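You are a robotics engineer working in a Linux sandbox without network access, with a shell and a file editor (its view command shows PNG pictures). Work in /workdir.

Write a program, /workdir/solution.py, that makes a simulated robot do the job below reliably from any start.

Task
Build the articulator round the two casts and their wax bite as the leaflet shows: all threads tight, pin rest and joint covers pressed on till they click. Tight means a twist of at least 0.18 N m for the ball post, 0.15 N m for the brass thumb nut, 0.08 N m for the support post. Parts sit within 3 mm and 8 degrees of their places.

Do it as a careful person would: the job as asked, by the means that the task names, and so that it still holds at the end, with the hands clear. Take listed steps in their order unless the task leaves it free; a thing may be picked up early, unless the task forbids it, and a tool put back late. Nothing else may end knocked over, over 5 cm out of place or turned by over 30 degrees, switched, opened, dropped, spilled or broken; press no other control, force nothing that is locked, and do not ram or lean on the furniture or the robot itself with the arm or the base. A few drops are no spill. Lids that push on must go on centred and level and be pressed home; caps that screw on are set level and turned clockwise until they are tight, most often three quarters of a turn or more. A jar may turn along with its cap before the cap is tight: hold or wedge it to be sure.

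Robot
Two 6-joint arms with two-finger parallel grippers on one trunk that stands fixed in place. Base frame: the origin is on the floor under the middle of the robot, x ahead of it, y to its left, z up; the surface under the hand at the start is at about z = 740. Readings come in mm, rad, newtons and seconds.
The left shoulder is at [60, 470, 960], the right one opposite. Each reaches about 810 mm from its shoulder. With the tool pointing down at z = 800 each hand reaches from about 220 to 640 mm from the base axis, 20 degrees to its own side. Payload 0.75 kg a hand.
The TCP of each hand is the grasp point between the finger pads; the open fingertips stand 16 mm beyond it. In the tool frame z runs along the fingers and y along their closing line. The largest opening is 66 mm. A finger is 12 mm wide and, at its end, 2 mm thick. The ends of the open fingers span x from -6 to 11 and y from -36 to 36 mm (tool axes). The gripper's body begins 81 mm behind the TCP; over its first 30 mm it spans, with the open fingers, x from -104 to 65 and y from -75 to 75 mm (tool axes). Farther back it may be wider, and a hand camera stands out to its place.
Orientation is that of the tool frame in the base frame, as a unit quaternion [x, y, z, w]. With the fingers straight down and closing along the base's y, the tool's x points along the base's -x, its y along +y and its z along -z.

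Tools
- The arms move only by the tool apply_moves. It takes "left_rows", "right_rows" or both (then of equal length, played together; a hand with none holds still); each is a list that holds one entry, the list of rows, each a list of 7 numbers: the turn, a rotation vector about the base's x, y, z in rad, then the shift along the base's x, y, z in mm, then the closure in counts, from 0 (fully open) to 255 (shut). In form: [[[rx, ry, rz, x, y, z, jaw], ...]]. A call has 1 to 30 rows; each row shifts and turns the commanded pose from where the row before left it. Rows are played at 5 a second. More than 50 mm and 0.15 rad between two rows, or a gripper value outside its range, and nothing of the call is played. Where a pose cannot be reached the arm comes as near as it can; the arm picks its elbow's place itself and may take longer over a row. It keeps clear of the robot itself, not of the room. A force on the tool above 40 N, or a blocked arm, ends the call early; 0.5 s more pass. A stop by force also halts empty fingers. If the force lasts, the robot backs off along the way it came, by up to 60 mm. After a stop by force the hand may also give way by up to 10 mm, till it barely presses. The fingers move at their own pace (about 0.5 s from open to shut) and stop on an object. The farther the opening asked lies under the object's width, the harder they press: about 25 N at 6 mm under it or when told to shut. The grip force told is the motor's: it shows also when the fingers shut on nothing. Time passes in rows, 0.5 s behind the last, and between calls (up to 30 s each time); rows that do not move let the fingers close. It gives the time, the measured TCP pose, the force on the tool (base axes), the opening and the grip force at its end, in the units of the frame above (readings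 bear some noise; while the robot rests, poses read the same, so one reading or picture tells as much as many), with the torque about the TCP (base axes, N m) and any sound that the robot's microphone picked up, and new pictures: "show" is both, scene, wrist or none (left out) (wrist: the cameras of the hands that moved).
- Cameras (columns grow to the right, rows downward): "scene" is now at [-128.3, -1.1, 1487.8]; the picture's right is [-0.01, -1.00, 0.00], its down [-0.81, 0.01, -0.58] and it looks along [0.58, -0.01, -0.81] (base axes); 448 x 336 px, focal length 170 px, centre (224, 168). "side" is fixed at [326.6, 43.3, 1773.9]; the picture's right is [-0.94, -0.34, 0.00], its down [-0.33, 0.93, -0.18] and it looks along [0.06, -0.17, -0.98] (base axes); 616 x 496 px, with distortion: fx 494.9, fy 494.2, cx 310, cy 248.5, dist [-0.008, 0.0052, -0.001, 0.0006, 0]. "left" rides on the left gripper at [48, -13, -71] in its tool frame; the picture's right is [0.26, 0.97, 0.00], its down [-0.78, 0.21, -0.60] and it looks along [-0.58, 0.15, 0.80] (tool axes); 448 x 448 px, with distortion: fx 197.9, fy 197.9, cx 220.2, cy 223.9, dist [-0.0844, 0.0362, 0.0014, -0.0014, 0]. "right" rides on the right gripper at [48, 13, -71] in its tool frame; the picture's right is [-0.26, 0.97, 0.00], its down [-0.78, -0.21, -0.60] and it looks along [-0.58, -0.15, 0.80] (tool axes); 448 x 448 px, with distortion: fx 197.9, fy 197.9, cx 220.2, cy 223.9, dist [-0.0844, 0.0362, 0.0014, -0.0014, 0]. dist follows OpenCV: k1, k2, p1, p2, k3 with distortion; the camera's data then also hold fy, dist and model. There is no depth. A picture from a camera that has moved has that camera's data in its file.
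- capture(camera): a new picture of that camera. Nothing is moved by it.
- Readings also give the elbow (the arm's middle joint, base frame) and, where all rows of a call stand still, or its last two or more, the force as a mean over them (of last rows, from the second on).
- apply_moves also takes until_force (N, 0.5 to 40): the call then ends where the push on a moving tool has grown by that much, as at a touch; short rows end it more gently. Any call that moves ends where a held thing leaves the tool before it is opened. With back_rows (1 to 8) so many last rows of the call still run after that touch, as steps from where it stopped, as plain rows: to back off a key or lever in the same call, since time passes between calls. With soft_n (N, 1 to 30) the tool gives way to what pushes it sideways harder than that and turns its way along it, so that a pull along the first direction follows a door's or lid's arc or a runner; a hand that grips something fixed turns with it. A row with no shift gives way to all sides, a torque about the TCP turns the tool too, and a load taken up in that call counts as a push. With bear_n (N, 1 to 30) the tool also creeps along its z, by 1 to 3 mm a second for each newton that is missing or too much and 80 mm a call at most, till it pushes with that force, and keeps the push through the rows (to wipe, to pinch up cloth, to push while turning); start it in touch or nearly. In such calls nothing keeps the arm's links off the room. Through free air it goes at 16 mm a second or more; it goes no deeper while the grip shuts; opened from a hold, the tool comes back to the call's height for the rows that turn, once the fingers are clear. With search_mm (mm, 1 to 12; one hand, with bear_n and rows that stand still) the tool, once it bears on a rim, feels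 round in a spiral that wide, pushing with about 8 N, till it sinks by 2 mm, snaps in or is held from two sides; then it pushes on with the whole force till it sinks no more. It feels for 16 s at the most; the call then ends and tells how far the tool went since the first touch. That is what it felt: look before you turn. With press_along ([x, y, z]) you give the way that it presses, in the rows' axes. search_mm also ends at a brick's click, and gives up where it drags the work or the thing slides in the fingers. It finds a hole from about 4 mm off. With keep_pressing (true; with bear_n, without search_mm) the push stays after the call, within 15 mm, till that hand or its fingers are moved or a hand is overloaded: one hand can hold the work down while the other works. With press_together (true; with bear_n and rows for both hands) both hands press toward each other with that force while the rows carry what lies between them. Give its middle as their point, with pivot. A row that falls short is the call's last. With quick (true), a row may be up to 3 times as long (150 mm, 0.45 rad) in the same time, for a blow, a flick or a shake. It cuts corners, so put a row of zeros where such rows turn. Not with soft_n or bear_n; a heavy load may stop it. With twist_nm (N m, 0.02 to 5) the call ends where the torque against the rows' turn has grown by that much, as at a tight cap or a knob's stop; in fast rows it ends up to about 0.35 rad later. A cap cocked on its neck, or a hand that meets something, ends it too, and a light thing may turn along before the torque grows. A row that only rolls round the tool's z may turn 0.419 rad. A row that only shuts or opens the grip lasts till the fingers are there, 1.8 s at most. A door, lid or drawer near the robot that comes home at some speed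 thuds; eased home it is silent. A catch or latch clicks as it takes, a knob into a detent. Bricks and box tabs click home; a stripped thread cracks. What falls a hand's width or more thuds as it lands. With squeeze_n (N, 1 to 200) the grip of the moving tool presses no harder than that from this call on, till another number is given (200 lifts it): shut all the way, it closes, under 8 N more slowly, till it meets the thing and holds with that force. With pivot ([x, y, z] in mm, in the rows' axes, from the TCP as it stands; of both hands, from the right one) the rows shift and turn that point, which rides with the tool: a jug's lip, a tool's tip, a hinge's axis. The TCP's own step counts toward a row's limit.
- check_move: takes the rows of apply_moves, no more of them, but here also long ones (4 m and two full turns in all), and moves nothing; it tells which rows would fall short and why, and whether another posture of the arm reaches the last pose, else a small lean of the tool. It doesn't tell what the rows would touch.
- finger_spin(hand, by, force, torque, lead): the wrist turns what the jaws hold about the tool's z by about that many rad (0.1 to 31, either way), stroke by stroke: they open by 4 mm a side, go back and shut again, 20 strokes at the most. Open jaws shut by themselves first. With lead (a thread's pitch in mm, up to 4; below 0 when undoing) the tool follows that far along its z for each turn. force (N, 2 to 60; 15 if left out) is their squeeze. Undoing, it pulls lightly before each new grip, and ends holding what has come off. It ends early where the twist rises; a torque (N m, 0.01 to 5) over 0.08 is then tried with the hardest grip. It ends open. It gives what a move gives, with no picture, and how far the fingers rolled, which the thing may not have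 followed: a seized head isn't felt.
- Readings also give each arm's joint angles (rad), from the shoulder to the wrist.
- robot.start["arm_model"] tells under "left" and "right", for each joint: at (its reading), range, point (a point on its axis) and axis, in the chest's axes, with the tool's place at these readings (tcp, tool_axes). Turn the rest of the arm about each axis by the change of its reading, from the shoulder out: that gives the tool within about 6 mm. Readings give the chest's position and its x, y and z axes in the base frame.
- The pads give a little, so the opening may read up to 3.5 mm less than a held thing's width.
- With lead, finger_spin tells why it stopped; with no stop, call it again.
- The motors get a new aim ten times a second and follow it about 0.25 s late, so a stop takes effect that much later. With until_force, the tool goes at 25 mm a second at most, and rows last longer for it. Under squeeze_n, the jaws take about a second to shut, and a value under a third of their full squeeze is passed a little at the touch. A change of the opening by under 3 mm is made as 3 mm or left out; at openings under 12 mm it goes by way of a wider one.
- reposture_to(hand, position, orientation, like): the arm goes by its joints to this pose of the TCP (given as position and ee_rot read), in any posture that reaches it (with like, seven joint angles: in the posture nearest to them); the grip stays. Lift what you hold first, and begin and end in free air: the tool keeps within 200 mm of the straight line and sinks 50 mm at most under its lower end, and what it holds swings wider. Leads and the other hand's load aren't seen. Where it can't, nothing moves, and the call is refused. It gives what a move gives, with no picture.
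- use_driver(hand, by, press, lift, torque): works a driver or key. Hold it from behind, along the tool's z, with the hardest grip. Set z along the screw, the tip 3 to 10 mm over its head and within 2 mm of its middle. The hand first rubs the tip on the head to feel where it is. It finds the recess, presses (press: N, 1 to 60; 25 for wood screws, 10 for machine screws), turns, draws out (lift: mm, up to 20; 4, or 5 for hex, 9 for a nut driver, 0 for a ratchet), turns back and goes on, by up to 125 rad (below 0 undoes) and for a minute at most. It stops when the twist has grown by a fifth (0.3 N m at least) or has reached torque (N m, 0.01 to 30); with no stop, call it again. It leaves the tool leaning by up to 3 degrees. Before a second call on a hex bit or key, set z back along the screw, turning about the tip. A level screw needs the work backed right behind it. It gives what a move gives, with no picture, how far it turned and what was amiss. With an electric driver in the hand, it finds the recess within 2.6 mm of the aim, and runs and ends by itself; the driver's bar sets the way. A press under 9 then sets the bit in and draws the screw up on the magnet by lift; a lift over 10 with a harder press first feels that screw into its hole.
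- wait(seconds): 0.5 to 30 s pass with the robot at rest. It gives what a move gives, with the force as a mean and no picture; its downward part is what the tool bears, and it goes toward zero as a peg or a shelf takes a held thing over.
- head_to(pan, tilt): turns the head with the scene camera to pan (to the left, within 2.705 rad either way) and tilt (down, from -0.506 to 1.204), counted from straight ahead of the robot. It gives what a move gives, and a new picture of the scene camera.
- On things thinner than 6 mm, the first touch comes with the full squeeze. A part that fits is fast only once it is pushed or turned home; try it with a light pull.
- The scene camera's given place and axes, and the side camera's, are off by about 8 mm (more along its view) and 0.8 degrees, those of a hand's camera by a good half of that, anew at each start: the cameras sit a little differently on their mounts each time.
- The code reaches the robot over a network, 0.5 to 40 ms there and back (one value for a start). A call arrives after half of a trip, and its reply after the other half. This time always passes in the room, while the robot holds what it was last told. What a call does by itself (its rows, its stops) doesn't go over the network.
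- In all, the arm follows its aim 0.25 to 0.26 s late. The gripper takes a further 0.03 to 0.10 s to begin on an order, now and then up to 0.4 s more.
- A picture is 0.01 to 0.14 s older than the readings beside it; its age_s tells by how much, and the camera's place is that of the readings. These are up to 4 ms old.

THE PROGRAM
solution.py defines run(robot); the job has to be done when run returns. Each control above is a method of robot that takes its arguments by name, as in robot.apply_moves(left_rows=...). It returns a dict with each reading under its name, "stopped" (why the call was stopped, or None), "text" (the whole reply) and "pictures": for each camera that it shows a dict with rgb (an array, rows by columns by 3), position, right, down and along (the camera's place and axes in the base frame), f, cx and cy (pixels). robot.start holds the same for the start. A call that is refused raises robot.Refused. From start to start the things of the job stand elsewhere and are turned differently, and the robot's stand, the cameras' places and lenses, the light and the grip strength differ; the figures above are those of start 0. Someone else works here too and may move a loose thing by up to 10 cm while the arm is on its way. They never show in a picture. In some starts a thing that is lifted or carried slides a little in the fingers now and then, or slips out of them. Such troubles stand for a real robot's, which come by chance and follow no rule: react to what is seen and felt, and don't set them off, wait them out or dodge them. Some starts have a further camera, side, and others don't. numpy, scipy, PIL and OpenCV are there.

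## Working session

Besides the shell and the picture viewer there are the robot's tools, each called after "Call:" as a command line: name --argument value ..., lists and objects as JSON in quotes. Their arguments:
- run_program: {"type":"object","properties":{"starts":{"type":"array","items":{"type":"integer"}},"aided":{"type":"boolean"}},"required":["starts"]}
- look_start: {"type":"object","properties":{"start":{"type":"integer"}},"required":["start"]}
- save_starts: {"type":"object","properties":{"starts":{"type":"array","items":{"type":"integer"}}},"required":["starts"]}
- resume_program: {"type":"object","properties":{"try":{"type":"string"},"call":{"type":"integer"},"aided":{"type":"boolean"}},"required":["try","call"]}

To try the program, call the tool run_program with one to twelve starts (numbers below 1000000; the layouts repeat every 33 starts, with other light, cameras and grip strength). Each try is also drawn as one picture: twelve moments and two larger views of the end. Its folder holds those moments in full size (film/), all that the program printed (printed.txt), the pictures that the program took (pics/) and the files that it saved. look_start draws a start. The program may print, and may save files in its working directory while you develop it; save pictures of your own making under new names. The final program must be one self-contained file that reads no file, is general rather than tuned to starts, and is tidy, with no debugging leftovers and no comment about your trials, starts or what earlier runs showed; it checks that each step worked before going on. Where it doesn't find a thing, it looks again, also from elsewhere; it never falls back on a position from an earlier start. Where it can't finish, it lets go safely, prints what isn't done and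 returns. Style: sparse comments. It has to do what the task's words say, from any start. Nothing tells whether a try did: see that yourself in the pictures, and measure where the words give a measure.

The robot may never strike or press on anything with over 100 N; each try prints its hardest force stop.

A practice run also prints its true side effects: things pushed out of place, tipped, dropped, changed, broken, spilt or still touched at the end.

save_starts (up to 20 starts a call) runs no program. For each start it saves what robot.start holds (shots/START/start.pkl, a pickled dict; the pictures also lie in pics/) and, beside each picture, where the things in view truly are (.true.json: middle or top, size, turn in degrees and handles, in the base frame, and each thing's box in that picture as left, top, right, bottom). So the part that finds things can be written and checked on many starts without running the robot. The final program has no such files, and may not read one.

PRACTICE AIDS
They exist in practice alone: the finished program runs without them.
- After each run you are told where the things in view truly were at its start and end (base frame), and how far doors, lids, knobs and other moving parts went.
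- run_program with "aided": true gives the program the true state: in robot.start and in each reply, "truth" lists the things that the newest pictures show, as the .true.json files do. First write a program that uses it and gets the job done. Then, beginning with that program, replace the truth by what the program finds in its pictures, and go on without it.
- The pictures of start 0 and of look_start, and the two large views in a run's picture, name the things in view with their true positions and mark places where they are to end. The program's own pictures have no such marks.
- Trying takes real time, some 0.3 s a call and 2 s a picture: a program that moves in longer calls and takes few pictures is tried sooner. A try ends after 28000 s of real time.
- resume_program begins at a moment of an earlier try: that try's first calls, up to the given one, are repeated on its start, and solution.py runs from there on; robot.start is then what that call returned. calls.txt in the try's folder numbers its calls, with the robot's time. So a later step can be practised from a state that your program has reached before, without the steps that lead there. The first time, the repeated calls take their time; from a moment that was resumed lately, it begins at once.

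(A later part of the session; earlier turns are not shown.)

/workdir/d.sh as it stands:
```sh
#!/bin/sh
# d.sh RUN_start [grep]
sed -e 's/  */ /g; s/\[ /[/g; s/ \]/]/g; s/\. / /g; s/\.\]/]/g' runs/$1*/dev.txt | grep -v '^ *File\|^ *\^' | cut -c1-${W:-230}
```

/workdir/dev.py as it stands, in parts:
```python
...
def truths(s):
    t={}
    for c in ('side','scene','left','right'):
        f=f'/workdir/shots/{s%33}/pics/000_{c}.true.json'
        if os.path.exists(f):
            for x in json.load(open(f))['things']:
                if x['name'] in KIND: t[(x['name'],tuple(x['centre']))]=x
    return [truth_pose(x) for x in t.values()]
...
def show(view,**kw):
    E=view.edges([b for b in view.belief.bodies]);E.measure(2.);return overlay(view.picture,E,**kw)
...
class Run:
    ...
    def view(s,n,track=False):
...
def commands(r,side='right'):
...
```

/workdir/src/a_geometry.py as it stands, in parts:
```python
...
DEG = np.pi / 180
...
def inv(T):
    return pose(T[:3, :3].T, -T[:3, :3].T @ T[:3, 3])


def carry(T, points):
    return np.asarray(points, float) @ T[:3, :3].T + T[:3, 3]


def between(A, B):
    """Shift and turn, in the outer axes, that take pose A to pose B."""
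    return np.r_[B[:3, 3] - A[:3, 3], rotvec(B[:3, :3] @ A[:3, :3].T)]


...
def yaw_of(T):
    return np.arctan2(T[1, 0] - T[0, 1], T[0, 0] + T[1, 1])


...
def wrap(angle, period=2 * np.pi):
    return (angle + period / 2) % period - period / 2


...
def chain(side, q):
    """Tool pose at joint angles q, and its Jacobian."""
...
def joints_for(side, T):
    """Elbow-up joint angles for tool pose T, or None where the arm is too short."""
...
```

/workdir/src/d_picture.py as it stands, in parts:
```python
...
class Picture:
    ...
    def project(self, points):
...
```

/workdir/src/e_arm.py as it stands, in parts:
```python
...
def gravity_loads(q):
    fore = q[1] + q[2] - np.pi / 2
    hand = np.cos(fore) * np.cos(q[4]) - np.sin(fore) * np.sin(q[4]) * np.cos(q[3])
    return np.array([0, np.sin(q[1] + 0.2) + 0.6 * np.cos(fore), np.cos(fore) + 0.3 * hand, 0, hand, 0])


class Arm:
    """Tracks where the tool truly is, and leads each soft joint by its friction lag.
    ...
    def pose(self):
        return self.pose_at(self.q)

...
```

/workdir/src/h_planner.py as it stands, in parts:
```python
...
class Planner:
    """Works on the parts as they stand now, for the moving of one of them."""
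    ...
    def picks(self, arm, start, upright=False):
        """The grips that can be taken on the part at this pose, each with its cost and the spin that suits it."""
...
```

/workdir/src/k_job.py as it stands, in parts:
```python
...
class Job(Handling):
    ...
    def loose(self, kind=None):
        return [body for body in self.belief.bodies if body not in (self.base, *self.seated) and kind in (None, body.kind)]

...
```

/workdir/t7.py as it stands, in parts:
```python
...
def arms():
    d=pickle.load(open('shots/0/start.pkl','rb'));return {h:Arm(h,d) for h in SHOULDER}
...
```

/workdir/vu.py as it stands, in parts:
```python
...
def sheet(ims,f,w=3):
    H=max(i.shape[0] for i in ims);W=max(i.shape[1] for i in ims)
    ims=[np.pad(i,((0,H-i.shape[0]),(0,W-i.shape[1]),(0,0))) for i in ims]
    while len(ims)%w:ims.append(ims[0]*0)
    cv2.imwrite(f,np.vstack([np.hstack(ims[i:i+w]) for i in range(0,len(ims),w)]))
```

```bash
cd /workdir; W=170 ./d.sh 019 | grep -v ' aim \| hover \| shut ' | tail -90 | sed 's/ fit//; s/stopped in row//; s/the commanded pose is now the measured one//'
```

```text
#328 850s in green 0.92 B[-0.7 -0.4 18.4] y0.0 t0.3 TRUE[-0.7 -1.4 18.5] y-4 t0 r w55.0 lean0 F[-4 -4 10] 0.81 4.18 -2.0
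#329 852s in green 0.92 B[1.3 0 25.6] y0.1 t0.1 TRUE[1.5 -0.8 25.5] y-4 t0 r w55.0 lean0 F[-0 -2 -6] 1.28 11.45 14.0
#330 854s over green 0.91 B[1.3 0.2 24.1] y0.2 t0.2 TRUE[1.5 -0.8 23.5] y-4 t0 r w55.0 lean0 F[-6 -6 2] 1.3 9.88 10.0
#331 855s over green 0.91 B[-2 0.6 24.1] y-0.1 t0.6 TRUE[-2 0.1 23.5] y-4 t1 r w55.0 lean1 F[-0 -0 1] 2.12 9.85 10.0
#332 857s over green 0.91 B[-1.6 0.9 24.1] y-0.1 t0.5 TRUE[-2 0.1 23.5] y-4 t1 r w55.0 lean1 F[-4 -4 1] 1.9 9.91 10.0
#333 859s over green 0.92 B[0.3 0.4 23.9] y-0.2 t0.0 TRUE[0.1 -0.7 23.5] y-4 t0 r w55.0 lean0 F[-5 -5 1] 0.46 9.66 10.0
#334 862s in green 0.92 B[-0.2 -0.1 18.8] y-0.2 t0.0 TRUE[0.1 -0.7 18.5] y-4 t0 r w55.0 lean0 F[-7 -6 4] 0.25 4.56 1.5
#335 863s in green 0.92 B[-0.5 -0.2 18.4] y0.1 t0.1 TRUE[0.1 -0.7 18.5] y-4 t0 r w55.0 lean0 F[-10 -11 10] 0.57 4.16 -2.0
#336 865s in green 0.92 B[0.7 -0.1 27.3] y0.2 t0.3 TRUE[0.9 -0.1 27.5] y-4 t0 r w55.0 lean0 F[1 1 -5] 0.73 13.11 14.0
#337 867s over green 0.93 B[-0.5 0 24.7] y-0.2 t0.0 TRUE[0.1 -0.7 24.5] y-4 t0 r w55.0 lean0 F[-1 -2 2] 0.57 10.47 10.0
#338 868s over green 0.92 B[-0.5 0 24.6] y-0.2 t0.1 TRUE[0.9 -0.1 24.5] y-4 t0 r w55.0 lean0 F[-1 -1 1] 0.57 10.44 10.0
#339 871s in green 0.92 B[0.3 -0.4 18.5] y0.1 t0.1 TRUE[0.9 -0.1 18.5] y-3 t0 r w55.0 lean0 F[0 0 4] 0.5 4.26 1.5
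#340 873s in green 0.92 B[-0.4 -0.3 18.2] y0.6 t0.4 TRUE[0.1 -0.7 18.5] y-3 t1 r w55.0 lean1 F[-7 -6 8] 0.63 3.96 -2.0
#341 874s in green 0.92 B[1.3 -0.4 29.1] y0.1 t0.2 TRUE[1.5 -0.8 28.5] y-3 t0 r w55.0 lean0 F[3 3 -3] 1.32 14.94 14.0
#342 876s over green 0.93 B[-0.1 -0.5 25] y-0.5 t0.2 TRUE[0.1 -0.7 24.5] y-3 t0 r w55.0 lean0 F[-5 -6 2] 0.68 10.81 10.0
#343 878s over green 0.93 B[-0.8 0.4 24.1] y-0.2 t0.2 TRUE[0.2 0.7 23.5] y-3 t0 r w55.0 lean1 F[-4 -5 2] 0.99 9.9 10.0
#344 880s over green 0.94 B[-0.2 0.7 24.1] y-0.1 t0.2 TRUE[0.2 0.7 23.5] y-3 t0 r w55.0 lean1 F[-3 -3 2] 0.77 9.95 10.0
#345 882s over green 0.93 B[-0.2 0.7 24.1] y-0.1 t0.2 TRUE[0.2 0.7 23.5] y-3 t0 r w55.0 lean1 F[-2 -2 1] 0.77 9.92 10.0
#346 884s in green 0.93 B[-0.1 -0.6 18.3] y0.3 t0.2 TRUE[0.1 -0.7 18.5] y-3 t0 r w55.0 lean0 F[-0 1 4] 0.7 4.12 1.5
#347 886s in green 0.93 B[-0.2 -0.7 18.1] y0.2 t0.2 TRUE[0.1 -0.7 18.5] y-3 t0 r w55.0 lean0 F[-2 -2 10] 0.77 3.93 -2.0
#348 888s in green 0.93 B[3 -0.4 25.6] y-0.1 t0.7 TRUE[3.7 -0.3 25.5] y-3 t1 r w55.0 lean1 F[-0 1 -5] 3.04 11.41 14.0
#349 889s over green 0.92 B[-0.4 -0.1 25.3] y-0.4 t0.2 TRUE[0.9 -0.1 24.5] y-3 t0 r w55.0 lean0 F[-4 -4 1] 0.52 11.09 10.0
#350 891s over green 0.94 B[-0.1 0.2 23.9] y0.0 t0.0 TRUE[0.9 -0.1 23.5] y-3 t0 r w55.0 lean0 F[-4 -5 1] 0.2 9.72 10.0
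#351 894s in green 0.94 B[-0.4 -0.4 18.2] y0.4 t0.3 TRUE[0.1 -0.7 17.5] y-2 t1 r w55.0 lean1 F[-3 -1 7] 0.7 4.02 1.5
#352 896s in green 0.94 B[-0.1 -0.5 16] y0.4 t0.2 TRUE[0.1 -0.7 15.5] y-2 t0 r w55.0 lean1 F[-8 -6 5] 0.63 1.84 -2.0
#353 898s in green 0.94 B[0.9 -0.7 27] y0.4 t0.3 TRUE[-0.7 -1.4 26.5] y-2 t0 r w55.0 lean0 F[1 1 -5] 1.25 12.78 14.0
#354 899s over green 0.94 B[-1.3 -0.6 25.2] y-0.2 t0.2 TRUE[-0.7 -1.4 24.5] y-3 t0 r w55.0 lean0 F[-4 -4 1] 1.52 11.01 10.0
#355 901s over green 0.93 B[-0.3 -0.7 23.5] y0.2 t0.2 TRUE[-0.7 -1.4 23.5] y-2 t0 r w55.0 lean0 F[3 4 -4] 0.82 9.32 10.0
#356 903s over green 0.93 B[0.8 0.3 23.7] y-0.3 t0.2 TRUE[0.9 -0.1 23.5] y-3 t0 r w55.0 lean0 F[7 8 -4] 0.88 9.47 10.0
#357 904s over green 0.94 B[0.9 0.5 24] y-0.4 t0.1 TRUE[0.9 -0.1 23.5] y-3 t0 r w55.0 lean0 F[2 1 -5] 1.09 9.8 10.0
#358 906s over green 0.94 B[0.9 0.2 24] y-0.3 t0.2 TRUE[0.9 -0.1 23.5] y-3 t0 r w55.0 lean0 F[2 1 -4] 0.98 9.78 10.0
#359 908s in green 0.94 B[-0.3 -0.6 16.7] y0.2 t0.0 TRUE[0.1 -0.7 16.5] y-2 t0 r w55.0 lean0 F[-3 -4 2] 0.74 2.49 1.5
#360 910s in green 0.94 B[-0.6 -0.7 15] y0.6 t0.1 TRUE[0.1 -0.7 15.5] y-2 t0 r w55.0 lean1 F[2 2 15] 1.07 0.8 -2.0
#362 914s SEATED green 0.89 B[-0.3 -0.5 15.8] y-2.2 t0.4 TRUE[0.1 -0.7 14.5] y-2 t0 r w66.0 lean1 F[-2 -1 -4] 1.08 1.6
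CHECKPOINT step 7 call 362
#369 933s lifted plaster 0.84 W[500.3 -503.6 783.6] y-99.3 t0.4 TRUE[502.2 -503.9 783] y-99 t0 r w57.4 lean0 F[-2 0 -5]
#372 944s over plaster 0.86 B[-0.9 -0.4 36.5] y-2.4 t0.4 TRUE[-0.6 -0.8 36] y-2 t1 r w57.4 lean1 F[1 2 2] 0.61 10.64 10.0
#373 946s over plaster 0.86 B[0.5 -0.2 33.8] y-2.3 t0.4 TRUE[0.8 -0.9 34] y-2 t1 r w57.4 lean1 F[3 3 2] 0.88 8.02 10.0
#374 948s over plaster 0.86 B[1.2 -0.2 34.2] y-2.3 t0.5 TRUE[1.5 -1.6 34] y-2 t1 r w57.4 lean1 F[-6 -6 1] 1.6 8.34 10.0
#375 950s over plaster 0.85 B[0.7 0.1 35.1] y-2.0 t0.7 TRUE[0.8 -0.9 35] y-2 t1 r w57.4 lean1 F[1 0 -5] 1.12 9.23 10.0
#376 952s over plaster 0.86 B[0.7 0.1 35.1] y-2.0 t0.7 TRUE[0.8 -0.9 35] y-2 t1 r w57.4 lean1 F[0 0 -5] 1.12 9.2 10.0
#377 954s over plaster 0.86 B[-0.7 -1 36.8] y-1.9 t0.7 TRUE[-0.7 -2.2 36] y-2 t1 r w57.4 lean1 F[0 0 -5] 0.71 10.83 10.0
#378 956s in plaster 0.86 B[-1.9 -0.7 29.3] y-1.9 t0.8 TRUE[-1.3 -1.4 29] y-2 t1 r w57.4 lean1 F[2 2 2] 1.66 3.41 1.5
#379 958s in plaster 0.86 B[-0.9 -1.1 25.5] y-1.9 t0.8 TRUE[-0.7 -2.2 25] y-2 t1 r w57.4 lean1 F[-0 -1 5] 0.91 -0.47 -2.0
#381 962s SEATED plaster 0.86 B[-0.9 -0.8 25.3] y-1.7 t0.7 TRUE[-0.7 -2.2 25] y-2 t0 r w66.0 lean2 F[-0 -1 -5] 0.76 -0.58
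CHECKPOINT step 8 call 381
#389 984s lifted lower 0.97 W[489.3 -388.5 784.3] y-77.5 t0.0 TRUE[489.2 -389.2 784.2] y-77 t0 r w57.4 lean0 F[-2 -1 -5]
#392 995s over lower 0.93 B[0.9 -0.6 50.2] y-1.8 t0.4 TRUE[1.5 -1.6 50.2] y-2 t0 r w57.4 lean0 F[-1 -3 2] 1.78 7.99 10.0
#393 997s over lower 0.94 B[-1.2 -1.4 52.5] y-2.0 t0.2 TRUE[-0.7 -2.2 52.2] y-2 t0 r w57.4 lean1 F[-0 -1 -6] 0.87 10.2 10.0
#394 998s over lower 0.93 B[-1.5 -1.5 53.1] y-1.7 t0.2 TRUE[-1.4 -2.8 53.2] y-1 t1 r w57.4 lean1 F[0 -1 -4] 1.01 10.83 10.0
#395 1000s over lower 0.94 B[-1.5 -1.5 53.2] y-1.6 t0.2 TRUE[-1.4 -2.8 53.2] y-1 t1 r w57.4 lean1 F[2 3 -4] 1.05 10.88 10.0
#396 1002s over lower 0.93 B[-1.6 -1 53.7] y-1.6 t0.3 TRUE[-1.3 -1.4 53.2] y-1 t1 r w57.4 lean1 F[4 4 -4] 0.89 11.41 10.0
#397 1004s in lower 0.93 B[-1.4 -0.2 45.6] y-1.4 t0.5 TRUE[-1.3 -1.4 45.2] y-1 t1 r w57.4 lean1 F[1 2 2] 0.88 3.23 1.5
#398 1006s in lower 0.93 B[-1.5 0.1 42.8] y-1.8 t0.5 TRUE[-0.6 -0.8 42.2] y-2 t1 r w57.4 lean1 F[-1 -1 3] 1.15 0.52 -2.0
#400 1011s SEATED lower 1.0 B[-0.8 0.1 42.8] y-1.2 t0.8 TRUE[-0.6 -0.8 42.2] y-2 t0 r w66.0 lean1 F[-0 -1 -5] 1.01 0.5
CHECKPOINT step 9 call 400
#406 1030s lifted wax 0.88 W[379.7 -298.4 785.6] y-57.3 t1.3 TRUE[378.6 -300.9 785.5] y-57 t0 r w57.4 lean0 F[-1 -1 -5]
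#409 1041s over wax 0.85 B[0 1.9 71.6] y-1.2 t0.3 TRUE[0.1 1.2 71.5] y-1 t1 r w57.4 lean1 F[1 2 2] 0.86 8.93 9.0
#410 1043s over wax 0.84 B[-0.5 2.8 70.7] y-1.7 t0.2 TRUE[-0.5 2 70.5] y-1 t1 r w57.4 lean1 F[2 0 2] 1.28 8.06 9.0
#411 1045s over wax 0.84 B[-0.4 2.5 70.2] y-1.8 t0.5 TRUE[0.1 1.2 69.5] y-1 t1 r w57.4 lean0 F[-6 -6 0] 1.11 7.53 9.0
#412 1047s over wax 0.84 B[-1.4 0.9 72.4] y-1.9 t0.2 TRUE[-1.3 -0.1 71.5] y-2 t1 r w57.4 lean1 F[2 2 -4] 1.15 9.67 9.0
#413 1049s over wax 0.84 B[-1.4 0.8 72.5] y-1.6 t0.2 TRUE[-1.4 -0.1 71.5] y-1 t1 r w57.4 lean1 F[3 2 -3] 1.07 9.83 9.0
#414 1051s over wax 0.81 B[0.2 1.9 70.6] y-1.7 t0.5 TRUE[0.8 0.5 69.5] y-1 t1 r w57.4 lean1 F[8 7 -2] 0.99 7.87 9.0
#415 1054s in wax 0.81 B[-1.8 1.9 65.8] y-1.6 t0.8 TRUE[-1.3 1.3 65.5] y-1 t2 r w57.4 lean1 F[2 1 3] 1.19 3.13 0.5
#416 1056s in wax 0.81 B[-2.1 0.7 61.9] y-1.6 t0.8 TRUE[-1.4 -0.1 63.5] y-1 t5 r w57.4 lean1 F[-1 -2 4] 1.61 -0.78 -3.0
#418 1059s SEATED wax 0.9 B[-1.3 -1.6 64] y-0.6 t2.4 TRUE[-0.9 -2.2 61.5] y0 t0 r w66.0 lean1 F[-2 -1 -5] 3.51 1.26
CHECKPOINT step 10 call 418
#427 1082s lifted upper 0.91 W[459.3 -298.5 783.3] y-89.0 t0.5 TRUE[458.2 -300 783.5] y-89 t1 r w57.1 lean0 F[-1 -1 -6]
#430 1092s over upper 0.83 B[-1.1 -1.2 78.9] y-1.7 t0.7 TRUE[-0.7 -2.2 78.5] y-2 t1 r w57.1 lean1 F[1 1 3] 1.32 9.15 9.0
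#431 1094s over upper 0.84 B[0 -0.9 76.8] y-1.3 t0.5 TRUE[0.7 -2.3 76.5] y-1 t0 r w57.1 lean0 F[-4 -5 0] 1.2 7.08 9.0
#432 1096s over upper 0.84 B[-1.2 -0.2 79.4] y-1.4 t0.5 TRUE[-1.3 -1.4 78.5] y-1 t0 r w57.1 lean0 F[7 7 -3] 0.57 9.65 9.0
#433 1098s in upper 0.84 B[-0.6 -0.3 71.6] y-1.7 t0.5 TRUE[0.1 -1.5 71.5] y-2 t1 r w57.1 lean0 F[1 2 3] 0.31 1.84 0.5
#434 1100s in upper 0.84 B[-0.6 0.1 69.6] y-1.7 t0.4 TRUE[-0.6 -0.8 69.5] y-2 t0 r w57.1 lean0 F[-2 -2 4] 0.39 -0.15 -3.0
#436 1104s SEATED upper 0.86 B[-0.7 -0.4 70.3] y-1.8 t1.9 TRUE[-0.6 -0.8 68.5] y-2 t0 r w66.0 lean0 F[0 0 -4] 0.46 0.53
CHECKPOINT step 11 call 436
#443 1123s lifted plaster 0.74 W[568.6 -306.3 784.6] y-88.1 t0.1 TRUE[567.2 -307 785] y-88 t0 r w57.4 lean0 F[-2 -1 -4]
#446 1133s over plaster 0.78 B[-0.4 0.2 103] y-1.8 t0.6 TRUE[-0.6 -0.8 102] y-2 t1 r w57.4 lean0 F[2 2 3] 0.33 9.39 10.0
#447 1135s in plaster 0.78 B[-0.1 1.1 93.9] y-1.8 t1.0 TRUE[0.2 -0.1 93] y-2 t1 r w57.4 lean1 F[4 3 5] 1.06 0.28 1.5
#449 1139s SEATED plaster 0.78 B[-0.2 1 93.7] y-2.1 t0.7 TRUE[0.2 -0.1 93] y-2 t0 r w66.0 lean1 F[-0 -1 -5] 0.93 0.06
CHECKPOINT step 12 call 449
Traceback (most recent call last):
<run_path>.Trouble: no free spot for the red
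```

```bash
cd /workdir; W=150 ./d.sh 019 | grep -v ' aim \| shut \| over \| in green' | head -48 | sed 's/ fit//; s/stopped in row//; s/the commanded pose is now the measured one//' | grep -v 'regrip' | head -36; python - <<'E'
from dev import *
r=Run('019')
ims=[]
for n in (330,362,418,449):
    v=r.view(n,True);ims.append(show(v,s=2,box=(90,90,360,360)))
sheet(ims,'v/a.png',2)
E
```

```text
#220 586s hover ball 0.85 W[479 8.3 740] y0.9 t0.1 TRUE[475 6 740.3] y-90 t0 l w40.8 lean17 F[1 -1 3]
#228 605s hover ball 0.82 W[479 8.4 740] y0.5 t0.1 TRUE[475 6 740.3] y-90 t0 l w40.8 lean18 F[11 -13 -3]
#236 622s lifted ball 0.85 W[477.6 11.5 766.1] y0.6 t0.9 TRUE[473 9 766.3] y-90 t1 l w24.2 lean17 F[8 -9 -4]
#239 630s down ball 0.8 W[331.3 17.4 740.5] y0.7 t0.7 TRUE[327 13 740.3] y-90 t1 l w24.2 lean19 F[-3 5 5]
#241 634s left ball 0.86 W[329.8 18 740] y0.5 t0.0 TRUE[327 13 740.3] y-90 t0 l w36.2 lean19 F[0 -0 -4]
#244 647s hover ball 0.8 W[329.6 17.8 740] y1.0 t0.0 TRUE[327 13 740.3] y-90 t0 r w41.8 lean0 F[1 1 2]
#248 657s lifted ball 0.8 W[329.1 17.2 781.8] y1.3 t0.2 TRUE[326 13 782.3] y-89 t0 r w24.7 lean0 F[-1 -1 -4]
#256 676s in ball 0.83 B[54.5 65.1 106.2] y105.0 t0.3 TRUE[54.7 63.4 106.3] y14 t1 r w24.7 lean0 F[1 1 4] 0.82 10.0 8.0
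#257 678s in ball 0.83 B[55.2 65.4 101.2] y105.1 t0.2 TRUE[55.5 64 101.3] y13 t0 r w24.7 lean0 F[2 1 3] 0.39 4.98 4.5
#258 684s stroke ball 0.83 B[55.3 65.1 100.7] y105.1 t0.1 TRUE[55.5 64 100.3] y-136 t0 r w24.7 lean1 F[4 4 -1] 2.64 0.0
#264 702s stroke ball 0.79 B[54.9 65.1 99.7] y104.8 t0.5 TRUE[54.3 65 100.3] y69 t0 r w24.7 lean0 F[-3 -0 3] 0.03 0.03
#265 707s stroke ball 0.79 B[54.9 65.1 99.7] y104.8 t0.5 TRUE[54.3 65 99.3] y-81 t0 r w24.5 lean0 F[9 6 0] 2.63 -0.03
#272 726s stroke ball 0.76 B[54.9 65 98.6] y104.9 t0.6 TRUE[54.3 65 99.3] y123 t0 r w24.2 lean1 F[-8 -7 6] 0.01 -0.0
#273 732s stroke ball 0.76 B[54.9 65 98.6] y104.9 t0.6 TRUE[55.5 64 98.3] y-27 t0 r w24.0 lean0 F[3 2 2] 2.62 0.03
#280 752s stroke ball 0.76 B[54.9 65 97.7] y104.8 t0.6 TRUE[55.7 64.9 97.3] y-179 t0 r w24.2 lean0 F[-2 -1 6] 0.02 0.06
#281 757s stroke ball 0.76 B[54.9 65 97.7] y104.8 t0.6 TRUE[55 64.2 97.3] y33 t0 r w24.2 lean0 F[4 2 3] 2.62 0.03
 #287 apply_moves {'twist_nm': 0.08} STOP  5 (right hand): the torque grew by the amount asked; the commanded pose is now the measured o
#287 769s stroke ball 0.75 B[54.9 64.9 96.5] y104.9 t0.6 TRUE[55.7 64.9 97.3] y11 t0 r w24.2 lean0 F[-2 0 1] -2.22 -0.2
#304 792s tighten r w24.7 lean0 F[2 0 9] [0 10.2 13.6 23.9 20.8 19.4 19 27.6 13 14.8]
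#306 796s SEATED ball 0.81 B[54.6 65.3 97.9] y104.6 t1.0 TRUE[55 64.2 97.3] y8 t0 r w36.7 lean1 F[0 -0 -4] 0.73 1.73
CHECKPOINT step 6 call 306
#307 802s hover green 0.73 W[343.8 -470.7 740] y-81.2 t0.0 TRUE[346 -472 739.5] y-82 t0 r w65.8 lean1 F[-1 -0 2]
#308 805s hover green 0.86 W[343.8 -470.7 740] y-79.3 t0.0 TRUE[346 -472 739.5] y-82 t0 r w65.8 lean0 F[-1 0 3]
#312 815s lifted green 0.72 W[344 -470.6 786.1] y-78.4 t0.5 TRUE[346 -472 785.5] y-82 t0 r w55.0 lean0 F[-1 -0 -6]
#362 914s SEATED green 0.89 B[-0.3 -0.5 15.8] y-2.2 t0.4 TRUE[0.1 -0.7 14.5] y-2 t0 r w66.0 lean1 F[-2 -1 -4] 1.08 1.6
CHECKPOINT step 7 call 362
#364 922s hover plaster 0.75 W[501.8 -503.9 740] y-99.8 t0.0 TRUE[503.2 -503.9 740] y-99 t0 r w66.0 lean0 F[1 0 3]
#369 933s lifted plaster 0.84 W[500.3 -503.6 783.6] y-99.3 t0.4 TRUE[502.2 -503.9 783] y-99 t0 r w57.4 lean0 F[-2 0 -5]
#378 956s in plaster 0.86 B[-1.9 -0.7 29.3] y-1.9 t0.8 TRUE[-1.3 -1.4 29] y-2 t1 r w57.4 lean1 F[2 2 2] 1.66 3.41 1.5
#379 958s in plaster 0.86 B[-0.9 -1.1 25.5] y-1.9 t0.8 TRUE[-0.7 -2.2 25] y-2 t1 r w57.4 lean1 F[-0 -1 5] 0.91 -0.47 -2.0
#381 962s SEATED plaster 0.86 B[-0.9 -0.8 25.3] y-1.7 t0.7 TRUE[-0.7 -2.2 25] y-2 t0 r w66.0 lean2 F[-0 -1 -5] 0.76 -0.58
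CHECKPOINT step 8 call 381
#383 970s hover lower 1.0 W[489 -388.9 740] y-77.1 t0.0 TRUE[489.2 -389.2 740.2] y-77 t0 r w66.0 lean1 F[2 1 3]
#389 984s lifted lower 0.97 W[489.3 -388.5 784.3] y-77.5 t0.0 TRUE[489.2 -389.2 784.2] y-77 t0 r w57.4 lean0 F[-2 -1 -5]
#397 1004s in lower 0.93 B[-1.4 -0.2 45.6] y-1.4 t0.5 TRUE[-1.3 -1.4 45.2] y-1 t1 r w57.4 lean1 F[1 2 2] 0.88 3.23 1.5
#398 1006s in lower 0.93 B[-1.5 0.1 42.8] y-1.8 t0.5 TRUE[-0.6 -0.8 42.2] y-2 t1 r w57.4 lean1 F[-1 -1 3] 1.15 0.52 -2.0
```

View /workdir/v/a.png

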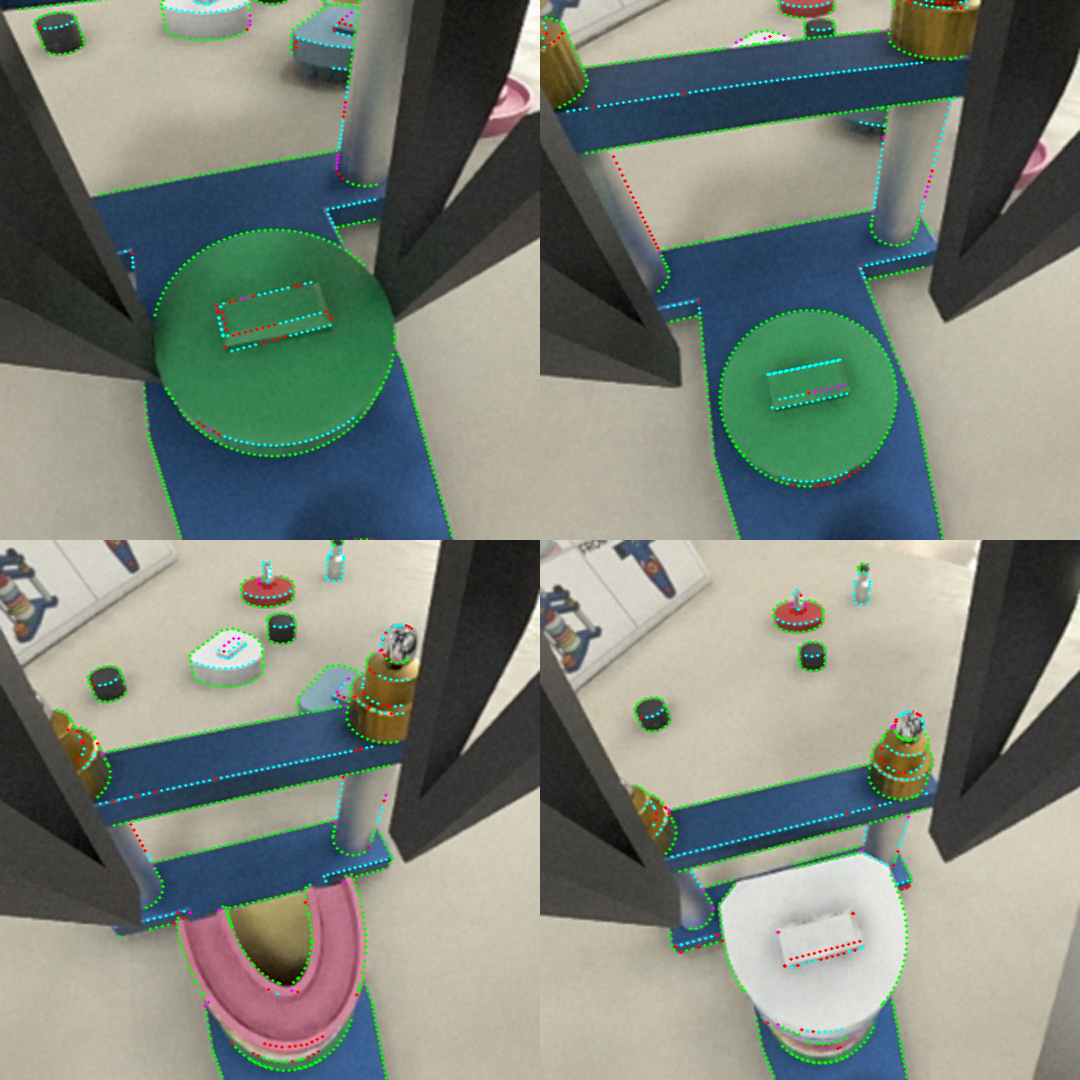

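```bash
cd /workdir; cat refine.py t9.py; python - <<'E'
from dev import *
r=Run('019')
ims=[]
for n,box in ((330,(190,230,290,310)),(362,(170,215,270,295)),(449,(160,170,260,250)),(400,(160,170,260,250))):
    v=r.view(n,True)
    b=[b for b in v.belief.bodies if b.kind==('green' if n<363 else 'plaster' if n>440 else 'lower')]
    b=min(b,key=lambda b:np.linalg.norm(b.pose[:3,3]-v.arm.pose[:3,3]))
    c=v.picture.project(carry(inv(v.camera)@b.pose,(0,0,b.shape.height-3))).astype(int)
    a=v.picture.rgb[c[1]-36:c[1]+36,c[0]-50:c[0]+50].astype(np.float32)
    g=a.mean(2);lo,hi=np.percentile(g[15:-15,15:-15],[1,99.5]);g=((g-lo+8)/(hi-lo+16)).clip(0,1)*255
    ims.append(cv2.cvtColor(cv2.resize(g,None,fx=5,fy=5,interpolation=cv2.INTER_CUBIC).clip(0,255).astype(np.uint8)[::-1,::-1],cv2.COLOR_GRAY2BGR))
sheet(ims,'v/a.png',2)
v=r.view(449,True);j=v.job;red=[b for b in j.belief.bodies if b.kind=='red'][0]
print(red.pose[:3,3],yaw_of(red.pose)/DEG,[(b.kind,b.pose[:2,3].round()) for b in j.loose()])
p=Planner(j.belief,red);pk=p.picks(j.arms['right'],red.pose);print(len(pk))
E
```

```text
# dev only: fits shape parameters to the pictures of earlier tries
from dev import *
from scipy.optimize import least_squares
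def gather(runs,kind,far=200,most=60,where=None):
    out=[]
    for run in runs:
        r=Run(run)
        for n,side,st,_ in r.L:
            if st is None or (n-r.off,side) not in r.file or not any(b['kind']==kind for b in st['bodies']): continue
            out.append((r,n))
    rng=np.random.default_rng(0);rng.shuffle(out);views=[]
    for r,n in out:
        v=r.view(n)
        near=[b for b in v.belief.bodies if b.kind==kind and not b.lost and v.in_sight(b) and np.linalg.norm(carry(b.pose,(0,0,b.shape.height/2))-v.camera[:3,3])<far and (where is None or where(b))]
        if not near: continue
        v.track()
        views+=[(v,b) for b in near if b.fit and b.fit>.5]
        if len(views)>=most:break
    return views
def refine(views,make,p0,sig=.5,rounds=3,free=spread(1,.25,.25,1)):
    names=list(p0);p=np.array([p0[k] for k in names],float);start=p.copy();sig=np.array([sig.get(k,.5) if isinstance(sig,dict) else sig for k in names])
    mk=lambda p:make(**dict(zip(names,p)))
    steps=[np.zeros(6) for _ in views];poses=[b.pose for v,b in views]
    for it in range(rounds):
        S=mk(p);dS=[mk(p+1e-3*e) for e in np.eye(len(p))];A=np.diag(sig**-2.);b_=-(p-start)/sig**2;back=[];tot=[];sw=[]
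        for (v,body),T0,step in zip(views,poses,steps):
            sc=v.scene();k=v.belief.bodies.index(body);W=moved(T0,step);T=inv(v.camera)@W;sc[k]=(S,T)
            E=Edges(v.picture,sc,[k])
            if len(E.owner)<15: back.append(None);continue
            E.measure(3. if it==0 else 2.)
            def pts(Sh):
                a,b,n1,n2=Sh.edges[E.edge].transpose(1,0,2);l=a+(b-a)*E.share[:,None]
                return carry(T,l+rounding(inv(T)[:3,3]-l,unit(b-a),n1,n2)*Sh.fillet)
            P=pts(S);g=E.plane/P[:,2:];miss=-(g*P).sum(1)
            Jp=np.array([((pts(d)-P)*g).sum(1)/1e-3 for d in dS]).T
            gw=g@v.camera[:3,:3].T;Jx=np.c_[gw,np.cross(carry(v.camera,P)-W[:3,3],gw),np.ones(len(P))]
            w=E.found*E.strength*np.where(E.known,1,.3)/.3**2/(1+E.found.sum()/80)/(1+(miss/(1.5 if it==0 else .6))**2)
            s=np.r_[free if body.parent is Bench else spread(1,1,1.5,1),.15]
            D=np.linalg.inv(Jx.T@(Jx*w[:,None])+np.diag(s**-2.));C=Jx.T@(Jp*w[:,None]);e=Jx.T@(w*miss)-np.r_[step,0]/s**2
            A+=Jp.T@(Jp*w[:,None])-C.T@D@C;b_+=Jp.T@(w*miss)-C.T@D@e;back.append((D,C,e));tot.append((E.found&(abs(miss)<.5)).mean())
        d=np.linalg.solve(A,b_);p+=d
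        for st,x in zip(steps,back):
            if x: u=x[0]@(x[2]-x[1]@d);st+=u[:6];sw.append(u[6])
    print(len(tot),'views good %.2f swell %.2f'%(np.mean(tot),np.mean(sw)),{k:(round(float(x),2),round(float(e),2)) for k,x,e in zip(names,p,np.sqrt(np.diag(np.linalg.inv(A))))})
    return dict(zip(names,p))
def base(bw=144,bd=30.8,by=65,z0=3.1,DECK=14.5,nx=8.3,nr=14.2,ny=-70.5,w=34,ky=-12.8,NOSE_Y=-62.7,sr=4.9,sz=22.5,ROD_X=55.3,ROD_Y=65,rr=3.8,rz=108,fillet=.3,kw=24.2,kd=10.4,kz=5,key_y=0):
    a = np.linspace(0, 1.4, 6);nose = np.c_[nx + nr * np.sin(a), ny - nr * np.cos(a)]
    rod = [(rr, DECK), (rr, rz-3), (rr-.8, rz)]
    return Shape(Solid('blue', rectangle(bw,bd, 0, by), z0, DECK),Solid('blue', mirrored([*nose, (w,ky), (w, 55)]), z0, DECK),
                 Solid('blue', rectangle(20, 140), 0, 3.1, edges=''), Solid('mirror',rectangle(kw,kd,0,key_y),DECK,DECK+3,edges=''),Solid('mirror',rectangle(kw,kd,0,key_y),DECK+3,DECK+kz,rectangle(kw-2,kd-2,0,key_y)),
                 turned('mirror', [(sr, DECK), (sr, sz)], 0, NOSE_Y, 't'),*[turned('steel', rod, x, ROD_Y, 'ts') for x in (-ROD_X, ROD_X)],fillet=fillet)
import inspect
def defaults(f): return {k:v.default for k,v in inspect.signature(f).parameters.items()}
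def rest(r=17,h=16,fillet=.8): return Shape(turned('orange',[(r,0),(r,h)]),fillet=fillet)
from refine import *
R=['011','012','013']
refine(gather(R,'base',most=45,where=lambda b:b.parent is Bench),base,defaults(base),sig=dict(bw=.01,by=.01),rounds=4)
refine(gather(['011','013'],'rest'),rest,defaults(rest),rounds=4)
[ 621.24 -437.25  739.9 ] -7.726785151965815 [('nut', array([ 417., -497.])), ('red', array([ 621., -437.])), ('plaster', array([ 391., -112.])), ('cover', array([ 635., -228.])), ('cover', array([ 561., -372.])), ('support', array([ 581., -513.])), ('arm', array([591.,  65.])), ('pin', array([584., 188.]))]
0
```

View /workdir/v/a.png

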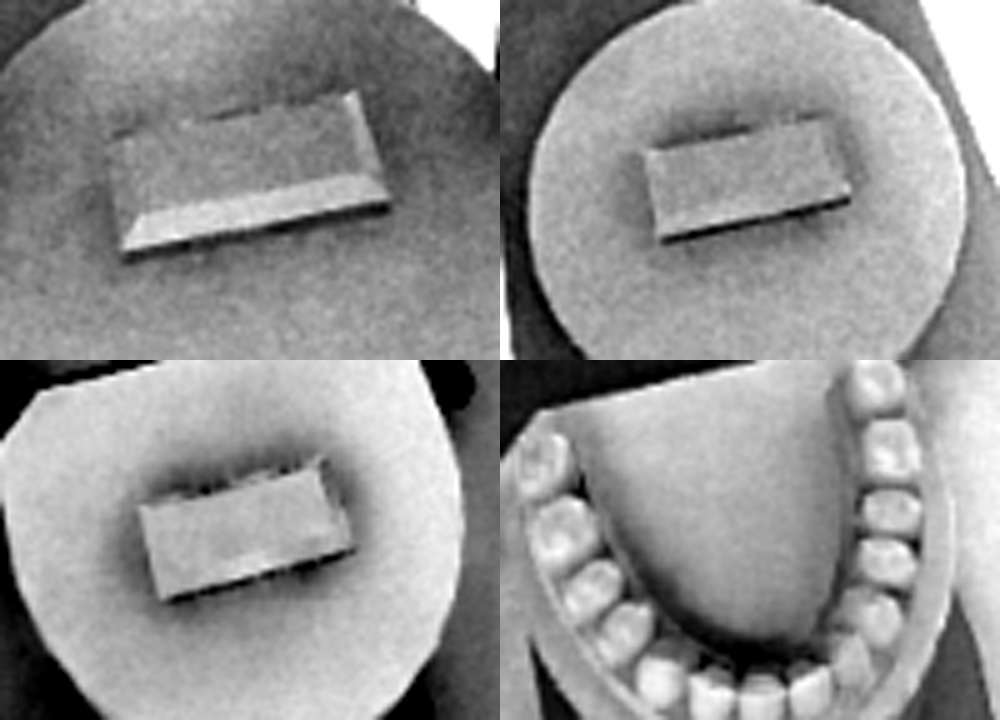

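```bash
cd /workdir; ./d.sh 019 | grep '^#2[23][0-9].* aim' | sed 's/.*lean/lean/' ; python - <<'E'
from dev import *
d={}
for s in range(33):
    for k,T in truths(s): d.setdefault(k,[]).append((*T[:2,3],yaw_of(T)/DEG))
for k,v in d.items(): v=np.array(v);print(k,len(v),v.min(0).round(),v.max(0).round())
r=Run('019');c=commands(r,'left')
for n in range(220,236):
    if n in c: qc,q,o=c[n];print(n,((q-c[220][1])*1000).round(0),((q-qc)*1000).round(0))
E
```

```text
lean18 F[3 -4 2] [0.8 0.8 3.4 -0 0 0]
lean18 F[3 -4 -1] [0.3 -0.1 3.7 -0 -0 0]
lean18 F[1 -2 -2] [0.8 -0.8 3.8 -0 -0 0]
lean18 F[7 -8 -3] [0.1 -1.4 3.9 -0 -0 -0]
lean18 F[3 -4 -2] [0.1 -1.4 4 0 -0 -0]
lean18 F[-5 6 3] [0.8 -1.6 1.1 -0 -0 -0]
lean20 F[-8 9 3] [-4.6 6.5 -7.4 0 0 0]
lean18 F[10 -13 -4] [-0.5 0.9 -1.3 0 0 0]
lean18 F[-10 10 2] [-0.8 -0.6 -4.8 -0 -0 -0]
lean18 F[-4 5 2] [-0.9 -0.1 -0.4 -0 -0 -0]
base 33 [ 476. -197. -117.] [ 585. -123.  -61.]
pillar 66 [476. 185. -90.] [528. 185. -90.]
bar 33 [ 313.  -68. -127.] [438.  98. -56.]
green 33 [ 323. -455. -116.] [ 417. -395.  -61.]
plaster 66 [ 441. -560. -128.] [ 646. -207.  -60.]
lower 33 [ 450. -434. -109.] [ 497. -366.  -64.]
wax 33 [ 327. -339. -127.] [ 409. -214.  -53.]
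upper 33 [ 442. -338. -117.] [ 497. -280.  -59.]
red 33 [ 548. -451. -123.] [ 631. -379.  -67.]
arm 33 [ 492.  -21. -120.] [634.  74. -58.]
pin 33 [579. 186. -90.] [579. 186. -90.]
ball 66 [ 314. -217. -128.] [475.   6. -56.]
rest 33 [ 315. -254. -125.] [ 448. -126.  -61.]
220 [0. 0. 0. 0. 0. 0.] [ -3.  25. -27.   4.  25.   2.]
221 [  0.  21.  16.   4. -42. -10.] [ -5.  34. -42.   4.  40.  -1.]
222 [   1.   43.   46.    8. -107.  -15.] [ -6.  35. -28.   8.  26.  -3.]
223 [   5.   43.   48.    2. -109.   -8.] [ -5.  54. -29.   2.  24.   2.]
224 [   4.   43.   45.    5. -102.  -13.] [ -5.  59. -33.   2.  31.   1.]
225 [   5.   42.   48.    6. -105.  -17.] [ -3.  63. -34.   2.  30.   0.]
226 [   6.   38.   58.    3. -117.  -13.] [ -2.  63. -25.  -1.  20.   3.]
227 [  5. -13.  14.   2. -11. -13.] [ -3.  79. -23.   4.  27.  -4.]
228 [  6. -29.  44.   1. -30.  -6.] [ -2.  77. -32.   6.  31.  -5.]
229 [  6.  -6.  56.  -1. -71.   1.] [ -1.  27. -31.   5.  33.  -0.]
230 [   6.   32.   58.   -1. -108.   -1.] [ -1.  28. -27.   7.  35.  -4.]
231 [   5.   36.   29.   -6. -115.    6.] [ -1.  31. -19.   1.  30.   3.]
232 [   5.   29.   61.   -2. -120.    6.] [ -1.  72. -26.  -1.  25.   7.]
233 [  6.  30.  43.   4. -90.  -3.] [ -0.  28. -21.   3.  30.   3.]
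234 [   6.   39.   41.    3. -100.   -1.] [  0.  35. -42.   4.  41.   4.]
235 [   5.   38.   44.    6. -105.   -5.] [ -0.  34. -39.   7.  36.  -0.]
```

```bash
cd /workdir; python - <<'E'
from dev import *
r=Run('019');c=commands(r,'left')
for n in (220,222,226,232,233,236,239,241):
    qc,q,o=c[n];told=np.array(o['left_joint angles'])[[0,1,3,4,5,6]]*[-1,1,1,-1,1,-1]
    a=Arm('left',o);print(n,q,((told-q)*1000).round(),between(chain('left',told)[0],a.reading)[:3].round(1),((q-qc)*1000).round(),between(chain('left',qc)[0],a.reading)[:3].round(1))
print([ (l[0],(l[2]['arms'][0]['lag']*1000).round()) for l in r.L if l[0] in (220,226,235)])
print(r.log[222-r.off][2]['text'][:900])
E
```

```text
220 [-0.86  0.99  0.88  0.07  1.02  0.01] [ 0.  0.  1. -1.  0.  1.] [ 0.2 -0.3  0.3] [ -3.  25. -27.   4.  25.   2.] [-1.6  0.3 -7.9]
222 [-0.86  1.04  0.92  0.08  0.91 -0.  ] [-0.  0. -1.  0.  1.  1.] [-0.   0.2 -0.2] [ -6.  35. -28.   8.  26.  -3.] [ -4.1   0.9 -13.8]
226 [-0.85  1.03  0.93  0.08  0.9  -0.  ] [-0.  0. -2. -0.  3.  0.] [ 0.3  0.  -0.3] [ -2.  63. -25.  -1.  20.   3.] [ -6.3   5.4 -32. ]
232 [-0.85  1.02  0.94  0.07  0.9   0.02] [-0.  1. -1. -1. -0.  0.] [0.2 0.2 0.4] [ -1.  72. -26.  -1.  25.   7.] [ -7.1   7.4 -38.2]
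233 [-0.85  1.02  0.92  0.08  0.93  0.01] [-0.  1. -2. -1.  4.  1.] [ 0.4 -0.   0.3] [ -0.  28. -21.   3.  30.   3.] [ -2.8   4.  -12.2]
236 [-0.86  0.98  0.92  0.07  0.97  0.01] [ 0.  0. -1. -1.  1.  1.] [-0.1  0.3 -0.3] [ -1.  75. -28.   0.  23.   2.] [ -5.3   6.  -38.4]
239 [-1.08  0.73  1.55  0.23  0.6  -0.35] [ 0.  1. -1. -1.  1.  1.] [ 0.1 -0.   0.1] [  0.  17. -12.  -9.  24.  10.] [-1.5  2.8 -6.8]
241 [-1.08  0.64  1.55  0.19  0.69 -0.31] [-1.  1. -1.  1.  1. -1.] [0.1 0.3 0.1] [  1.  65. -10.  -9.  19.   9.] [ -4.3   8.5 -32.7]
[(220, array([[-1., 11., -6.,  1., -7., -1.],
       [-1., 43., 18.,  1., 12.,  2.]])), (226, array([[ -3.,  29., -28.,   0.,  -7.,  -0.],
       [ -1.,  59.,  18.,   3.,  24.,   2.]])), (235, array([[ -0.,  31., -36.,   2.,  17.,   0.],
       [ -0.,  70., -15.,   4.,  36.,   4.]]))]
time: 591.1
left_position: [475.3, 8.5, 755.8]
left_ee_rot: [0.429, 0.892, -0.025, 0.139]
left_ft_force: [3.3, -4.1, 1.9]
left_mean force: [3.09, -4.09, 1.66]
left_ft_torque: [0.15, 0.16, 0.03]
left_gripper_width: 40.8
left_grasp_force: 0.0
left_joint angles: [0.859, 1.038, 0.0, 0.92, -0.082, 0.909, 0.003]
left_elbow: [249.0, 251.0, 1061.0]
right_position: [361.6, -481.3, 980.8]
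right_ee_rot: [-0.006, 1.0, 0.018, 0.013]
right_ft_force: [6.1, 0.3, 2.2]
right_mean force: [7.23, -0.24, 1.54]
right_ft_torque: [-0.04, 0.14, 0.02]
right_gripper_width: 65.8
right_grasp_force: 0.0
right_joint angles: [-0.063, -0.164, 0.0, 2.025, 0.04, 1.262, -0.087]
right_elbow: [69.0, -471.0, 1265.8]
left joints allow a turn about the tool's z of: [2.967, -2.967]
chest position: [-0.0, 0.0, 960.0]
chest axes: [[1.0, 0.0, 0.0], [0.0, 1.0, 0.0], [0.0, 0.0, 1.0]]
head pan, tilt: [-0.276, 0.799]
```

```bash
cd /workdir; cat > t10.py <<'E'
from dev import *
import sys
D={'left':[],'right':[]}
for run in sys.argv[1:]:
    r=Run(run);last={}
    for n,side,st,_ in r.L:
        if st is None: continue
        a=st['arms'][side=='right']
        if a['command'] is None: continue
        qc=joints_for(side,a['command']);q=a['q'];prev=last.get(side);last[side]=q
        if qc is None or prev is None or n-r.off<1: continue
        name,kw,o=r.log[n-r.off]
        if name!='apply_moves' or 'squeeze_n' in kw: continue
        D[side].append(np.r_[q,wrap(q-qc),a['heading'],abs(q-prev),a['held'] is not None])
for side,d in D.items():
    d=np.array(d);q=d[:,:6];g=np.array([gravity_loads(x) for x in q]);print(side,len(d))
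    fore=q[:,1]+q[:,2]-np.pi/2
    F={'1':np.ones(len(d)),'up':np.sin(q[:,1]+.2),'fore':np.cos(fore),'hand':g[:,4],'sin':np.sin(q[:,5]),'cos':np.cos(q[:,5]),'q2':q[:,2]-1.5,'held':d[:,24]}
    for j,names,hn in ((0,['1'],['1']),(1,['1','up','fore','hand','held'],['1','up','fore']),(2,['1','fore','hand','q2','held'],['1','fore']),(3,['1','sin','cos'],['1']),(4,['1','hand','cos','q2','held'],['1','hand']),(5,['1'],['1'])):
        ok=d[:,18+j]>.006;s=2*d[ok,12+j]-1
        A=np.c_[np.array([F[k][ok] for k in names]).T,np.array([F[k][ok]*s for k in hn]).T];y=d[ok,6+j]*1000;w=np.ones(len(y))
        for _ in range(8): c=np.linalg.lstsq(A*w[:,None],y*w,rcond=None)[0];e=y-A@c;w=1/np.sqrt(1+(e/3)**2)
        print(' j',j,ok.sum(),dict(zip(names+['h'+k for k in hn],c.round(1).tolist())),'mad %.1f'%(1.48*np.median(abs(e))))
E
python t10.py 011 012 013 014 015 016 018 019
```

```text
Traceback (most recent call last):
  File "/workdir/t10.py", line 5, in <module>
    r=Run(run);last={}
  File "/workdir/dev.py", line 42, in __init__
    fs=sorted(glob.glob(d+'/pics/*.png'));s.first=min(l[0] for l in s.L);n0=s.L[-1][0]
                                                  ~~~^^^^^^^^^^^^^^^^^^^
ValueError: min() iterable argument is empty
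```

```bash
cd /workdir; python t10.py 011 012 013 015 016 018 019
```

```text
left 38
 j 0 6 {'1': -1.3, 'h1': 1.9} mad 0.5
 j 1 28 {'1': -37.2, 'up': 37.7, 'fore': 35.9, 'hand': 73.0, 'held': 2.0, 'h1': 14.1, 'hup': -27.6, 'hfore': 36.5} mad 4.7
 j 2 31 {'1': -142.0, 'fore': 171.2, 'hand': -67.3, 'q2': 34.6, 'held': 10.9, 'h1': 39.5, 'hfore': -37.8} mad 6.0
 j 3 9 {'1': 49.2, 'sin': 16.6, 'cos': -50.5, 'h1': 0.4} mad 3.8
 j 4 33 {'1': -89.1, 'hand': 69.1, 'cos': 87.9, 'q2': -20.1, 'held': -4.0, 'h1': 2.6, 'hhand': -3.9} mad 5.0
 j 5 24 {'1': 0.3, 'h1': 0.7} mad 4.0
right 323
 j 0 63 {'1': 0.5, 'h1': 1.2} mad 2.2
 j 1 189 {'1': 1.8, 'up': 25.0, 'fore': 5.5, 'hand': 5.3, 'held': 0.4, 'h1': 10.9, 'hup': 10.3, 'hfore': 1.7} mad 2.3
 j 2 180 {'1': -15.4, 'fore': 26.6, 'hand': -10.1, 'q2': 5.3, 'held': 0.6, 'h1': 3.4, 'hfore': 2.6} mad 4.4
 j 3 108 {'1': -0.3, 'sin': 1.8, 'cos': -1.9, 'h1': 0.1} mad 3.0
 j 4 224 {'1': -3.0, 'hand': 2.5, 'cos': 4.0, 'q2': -0.9, 'held': -0.7, 'h1': 2.9, 'hhand': -5.1} mad 4.2
 j 5 157 {'1': 1.5, 'h1': 1.2} mad 5.0
```

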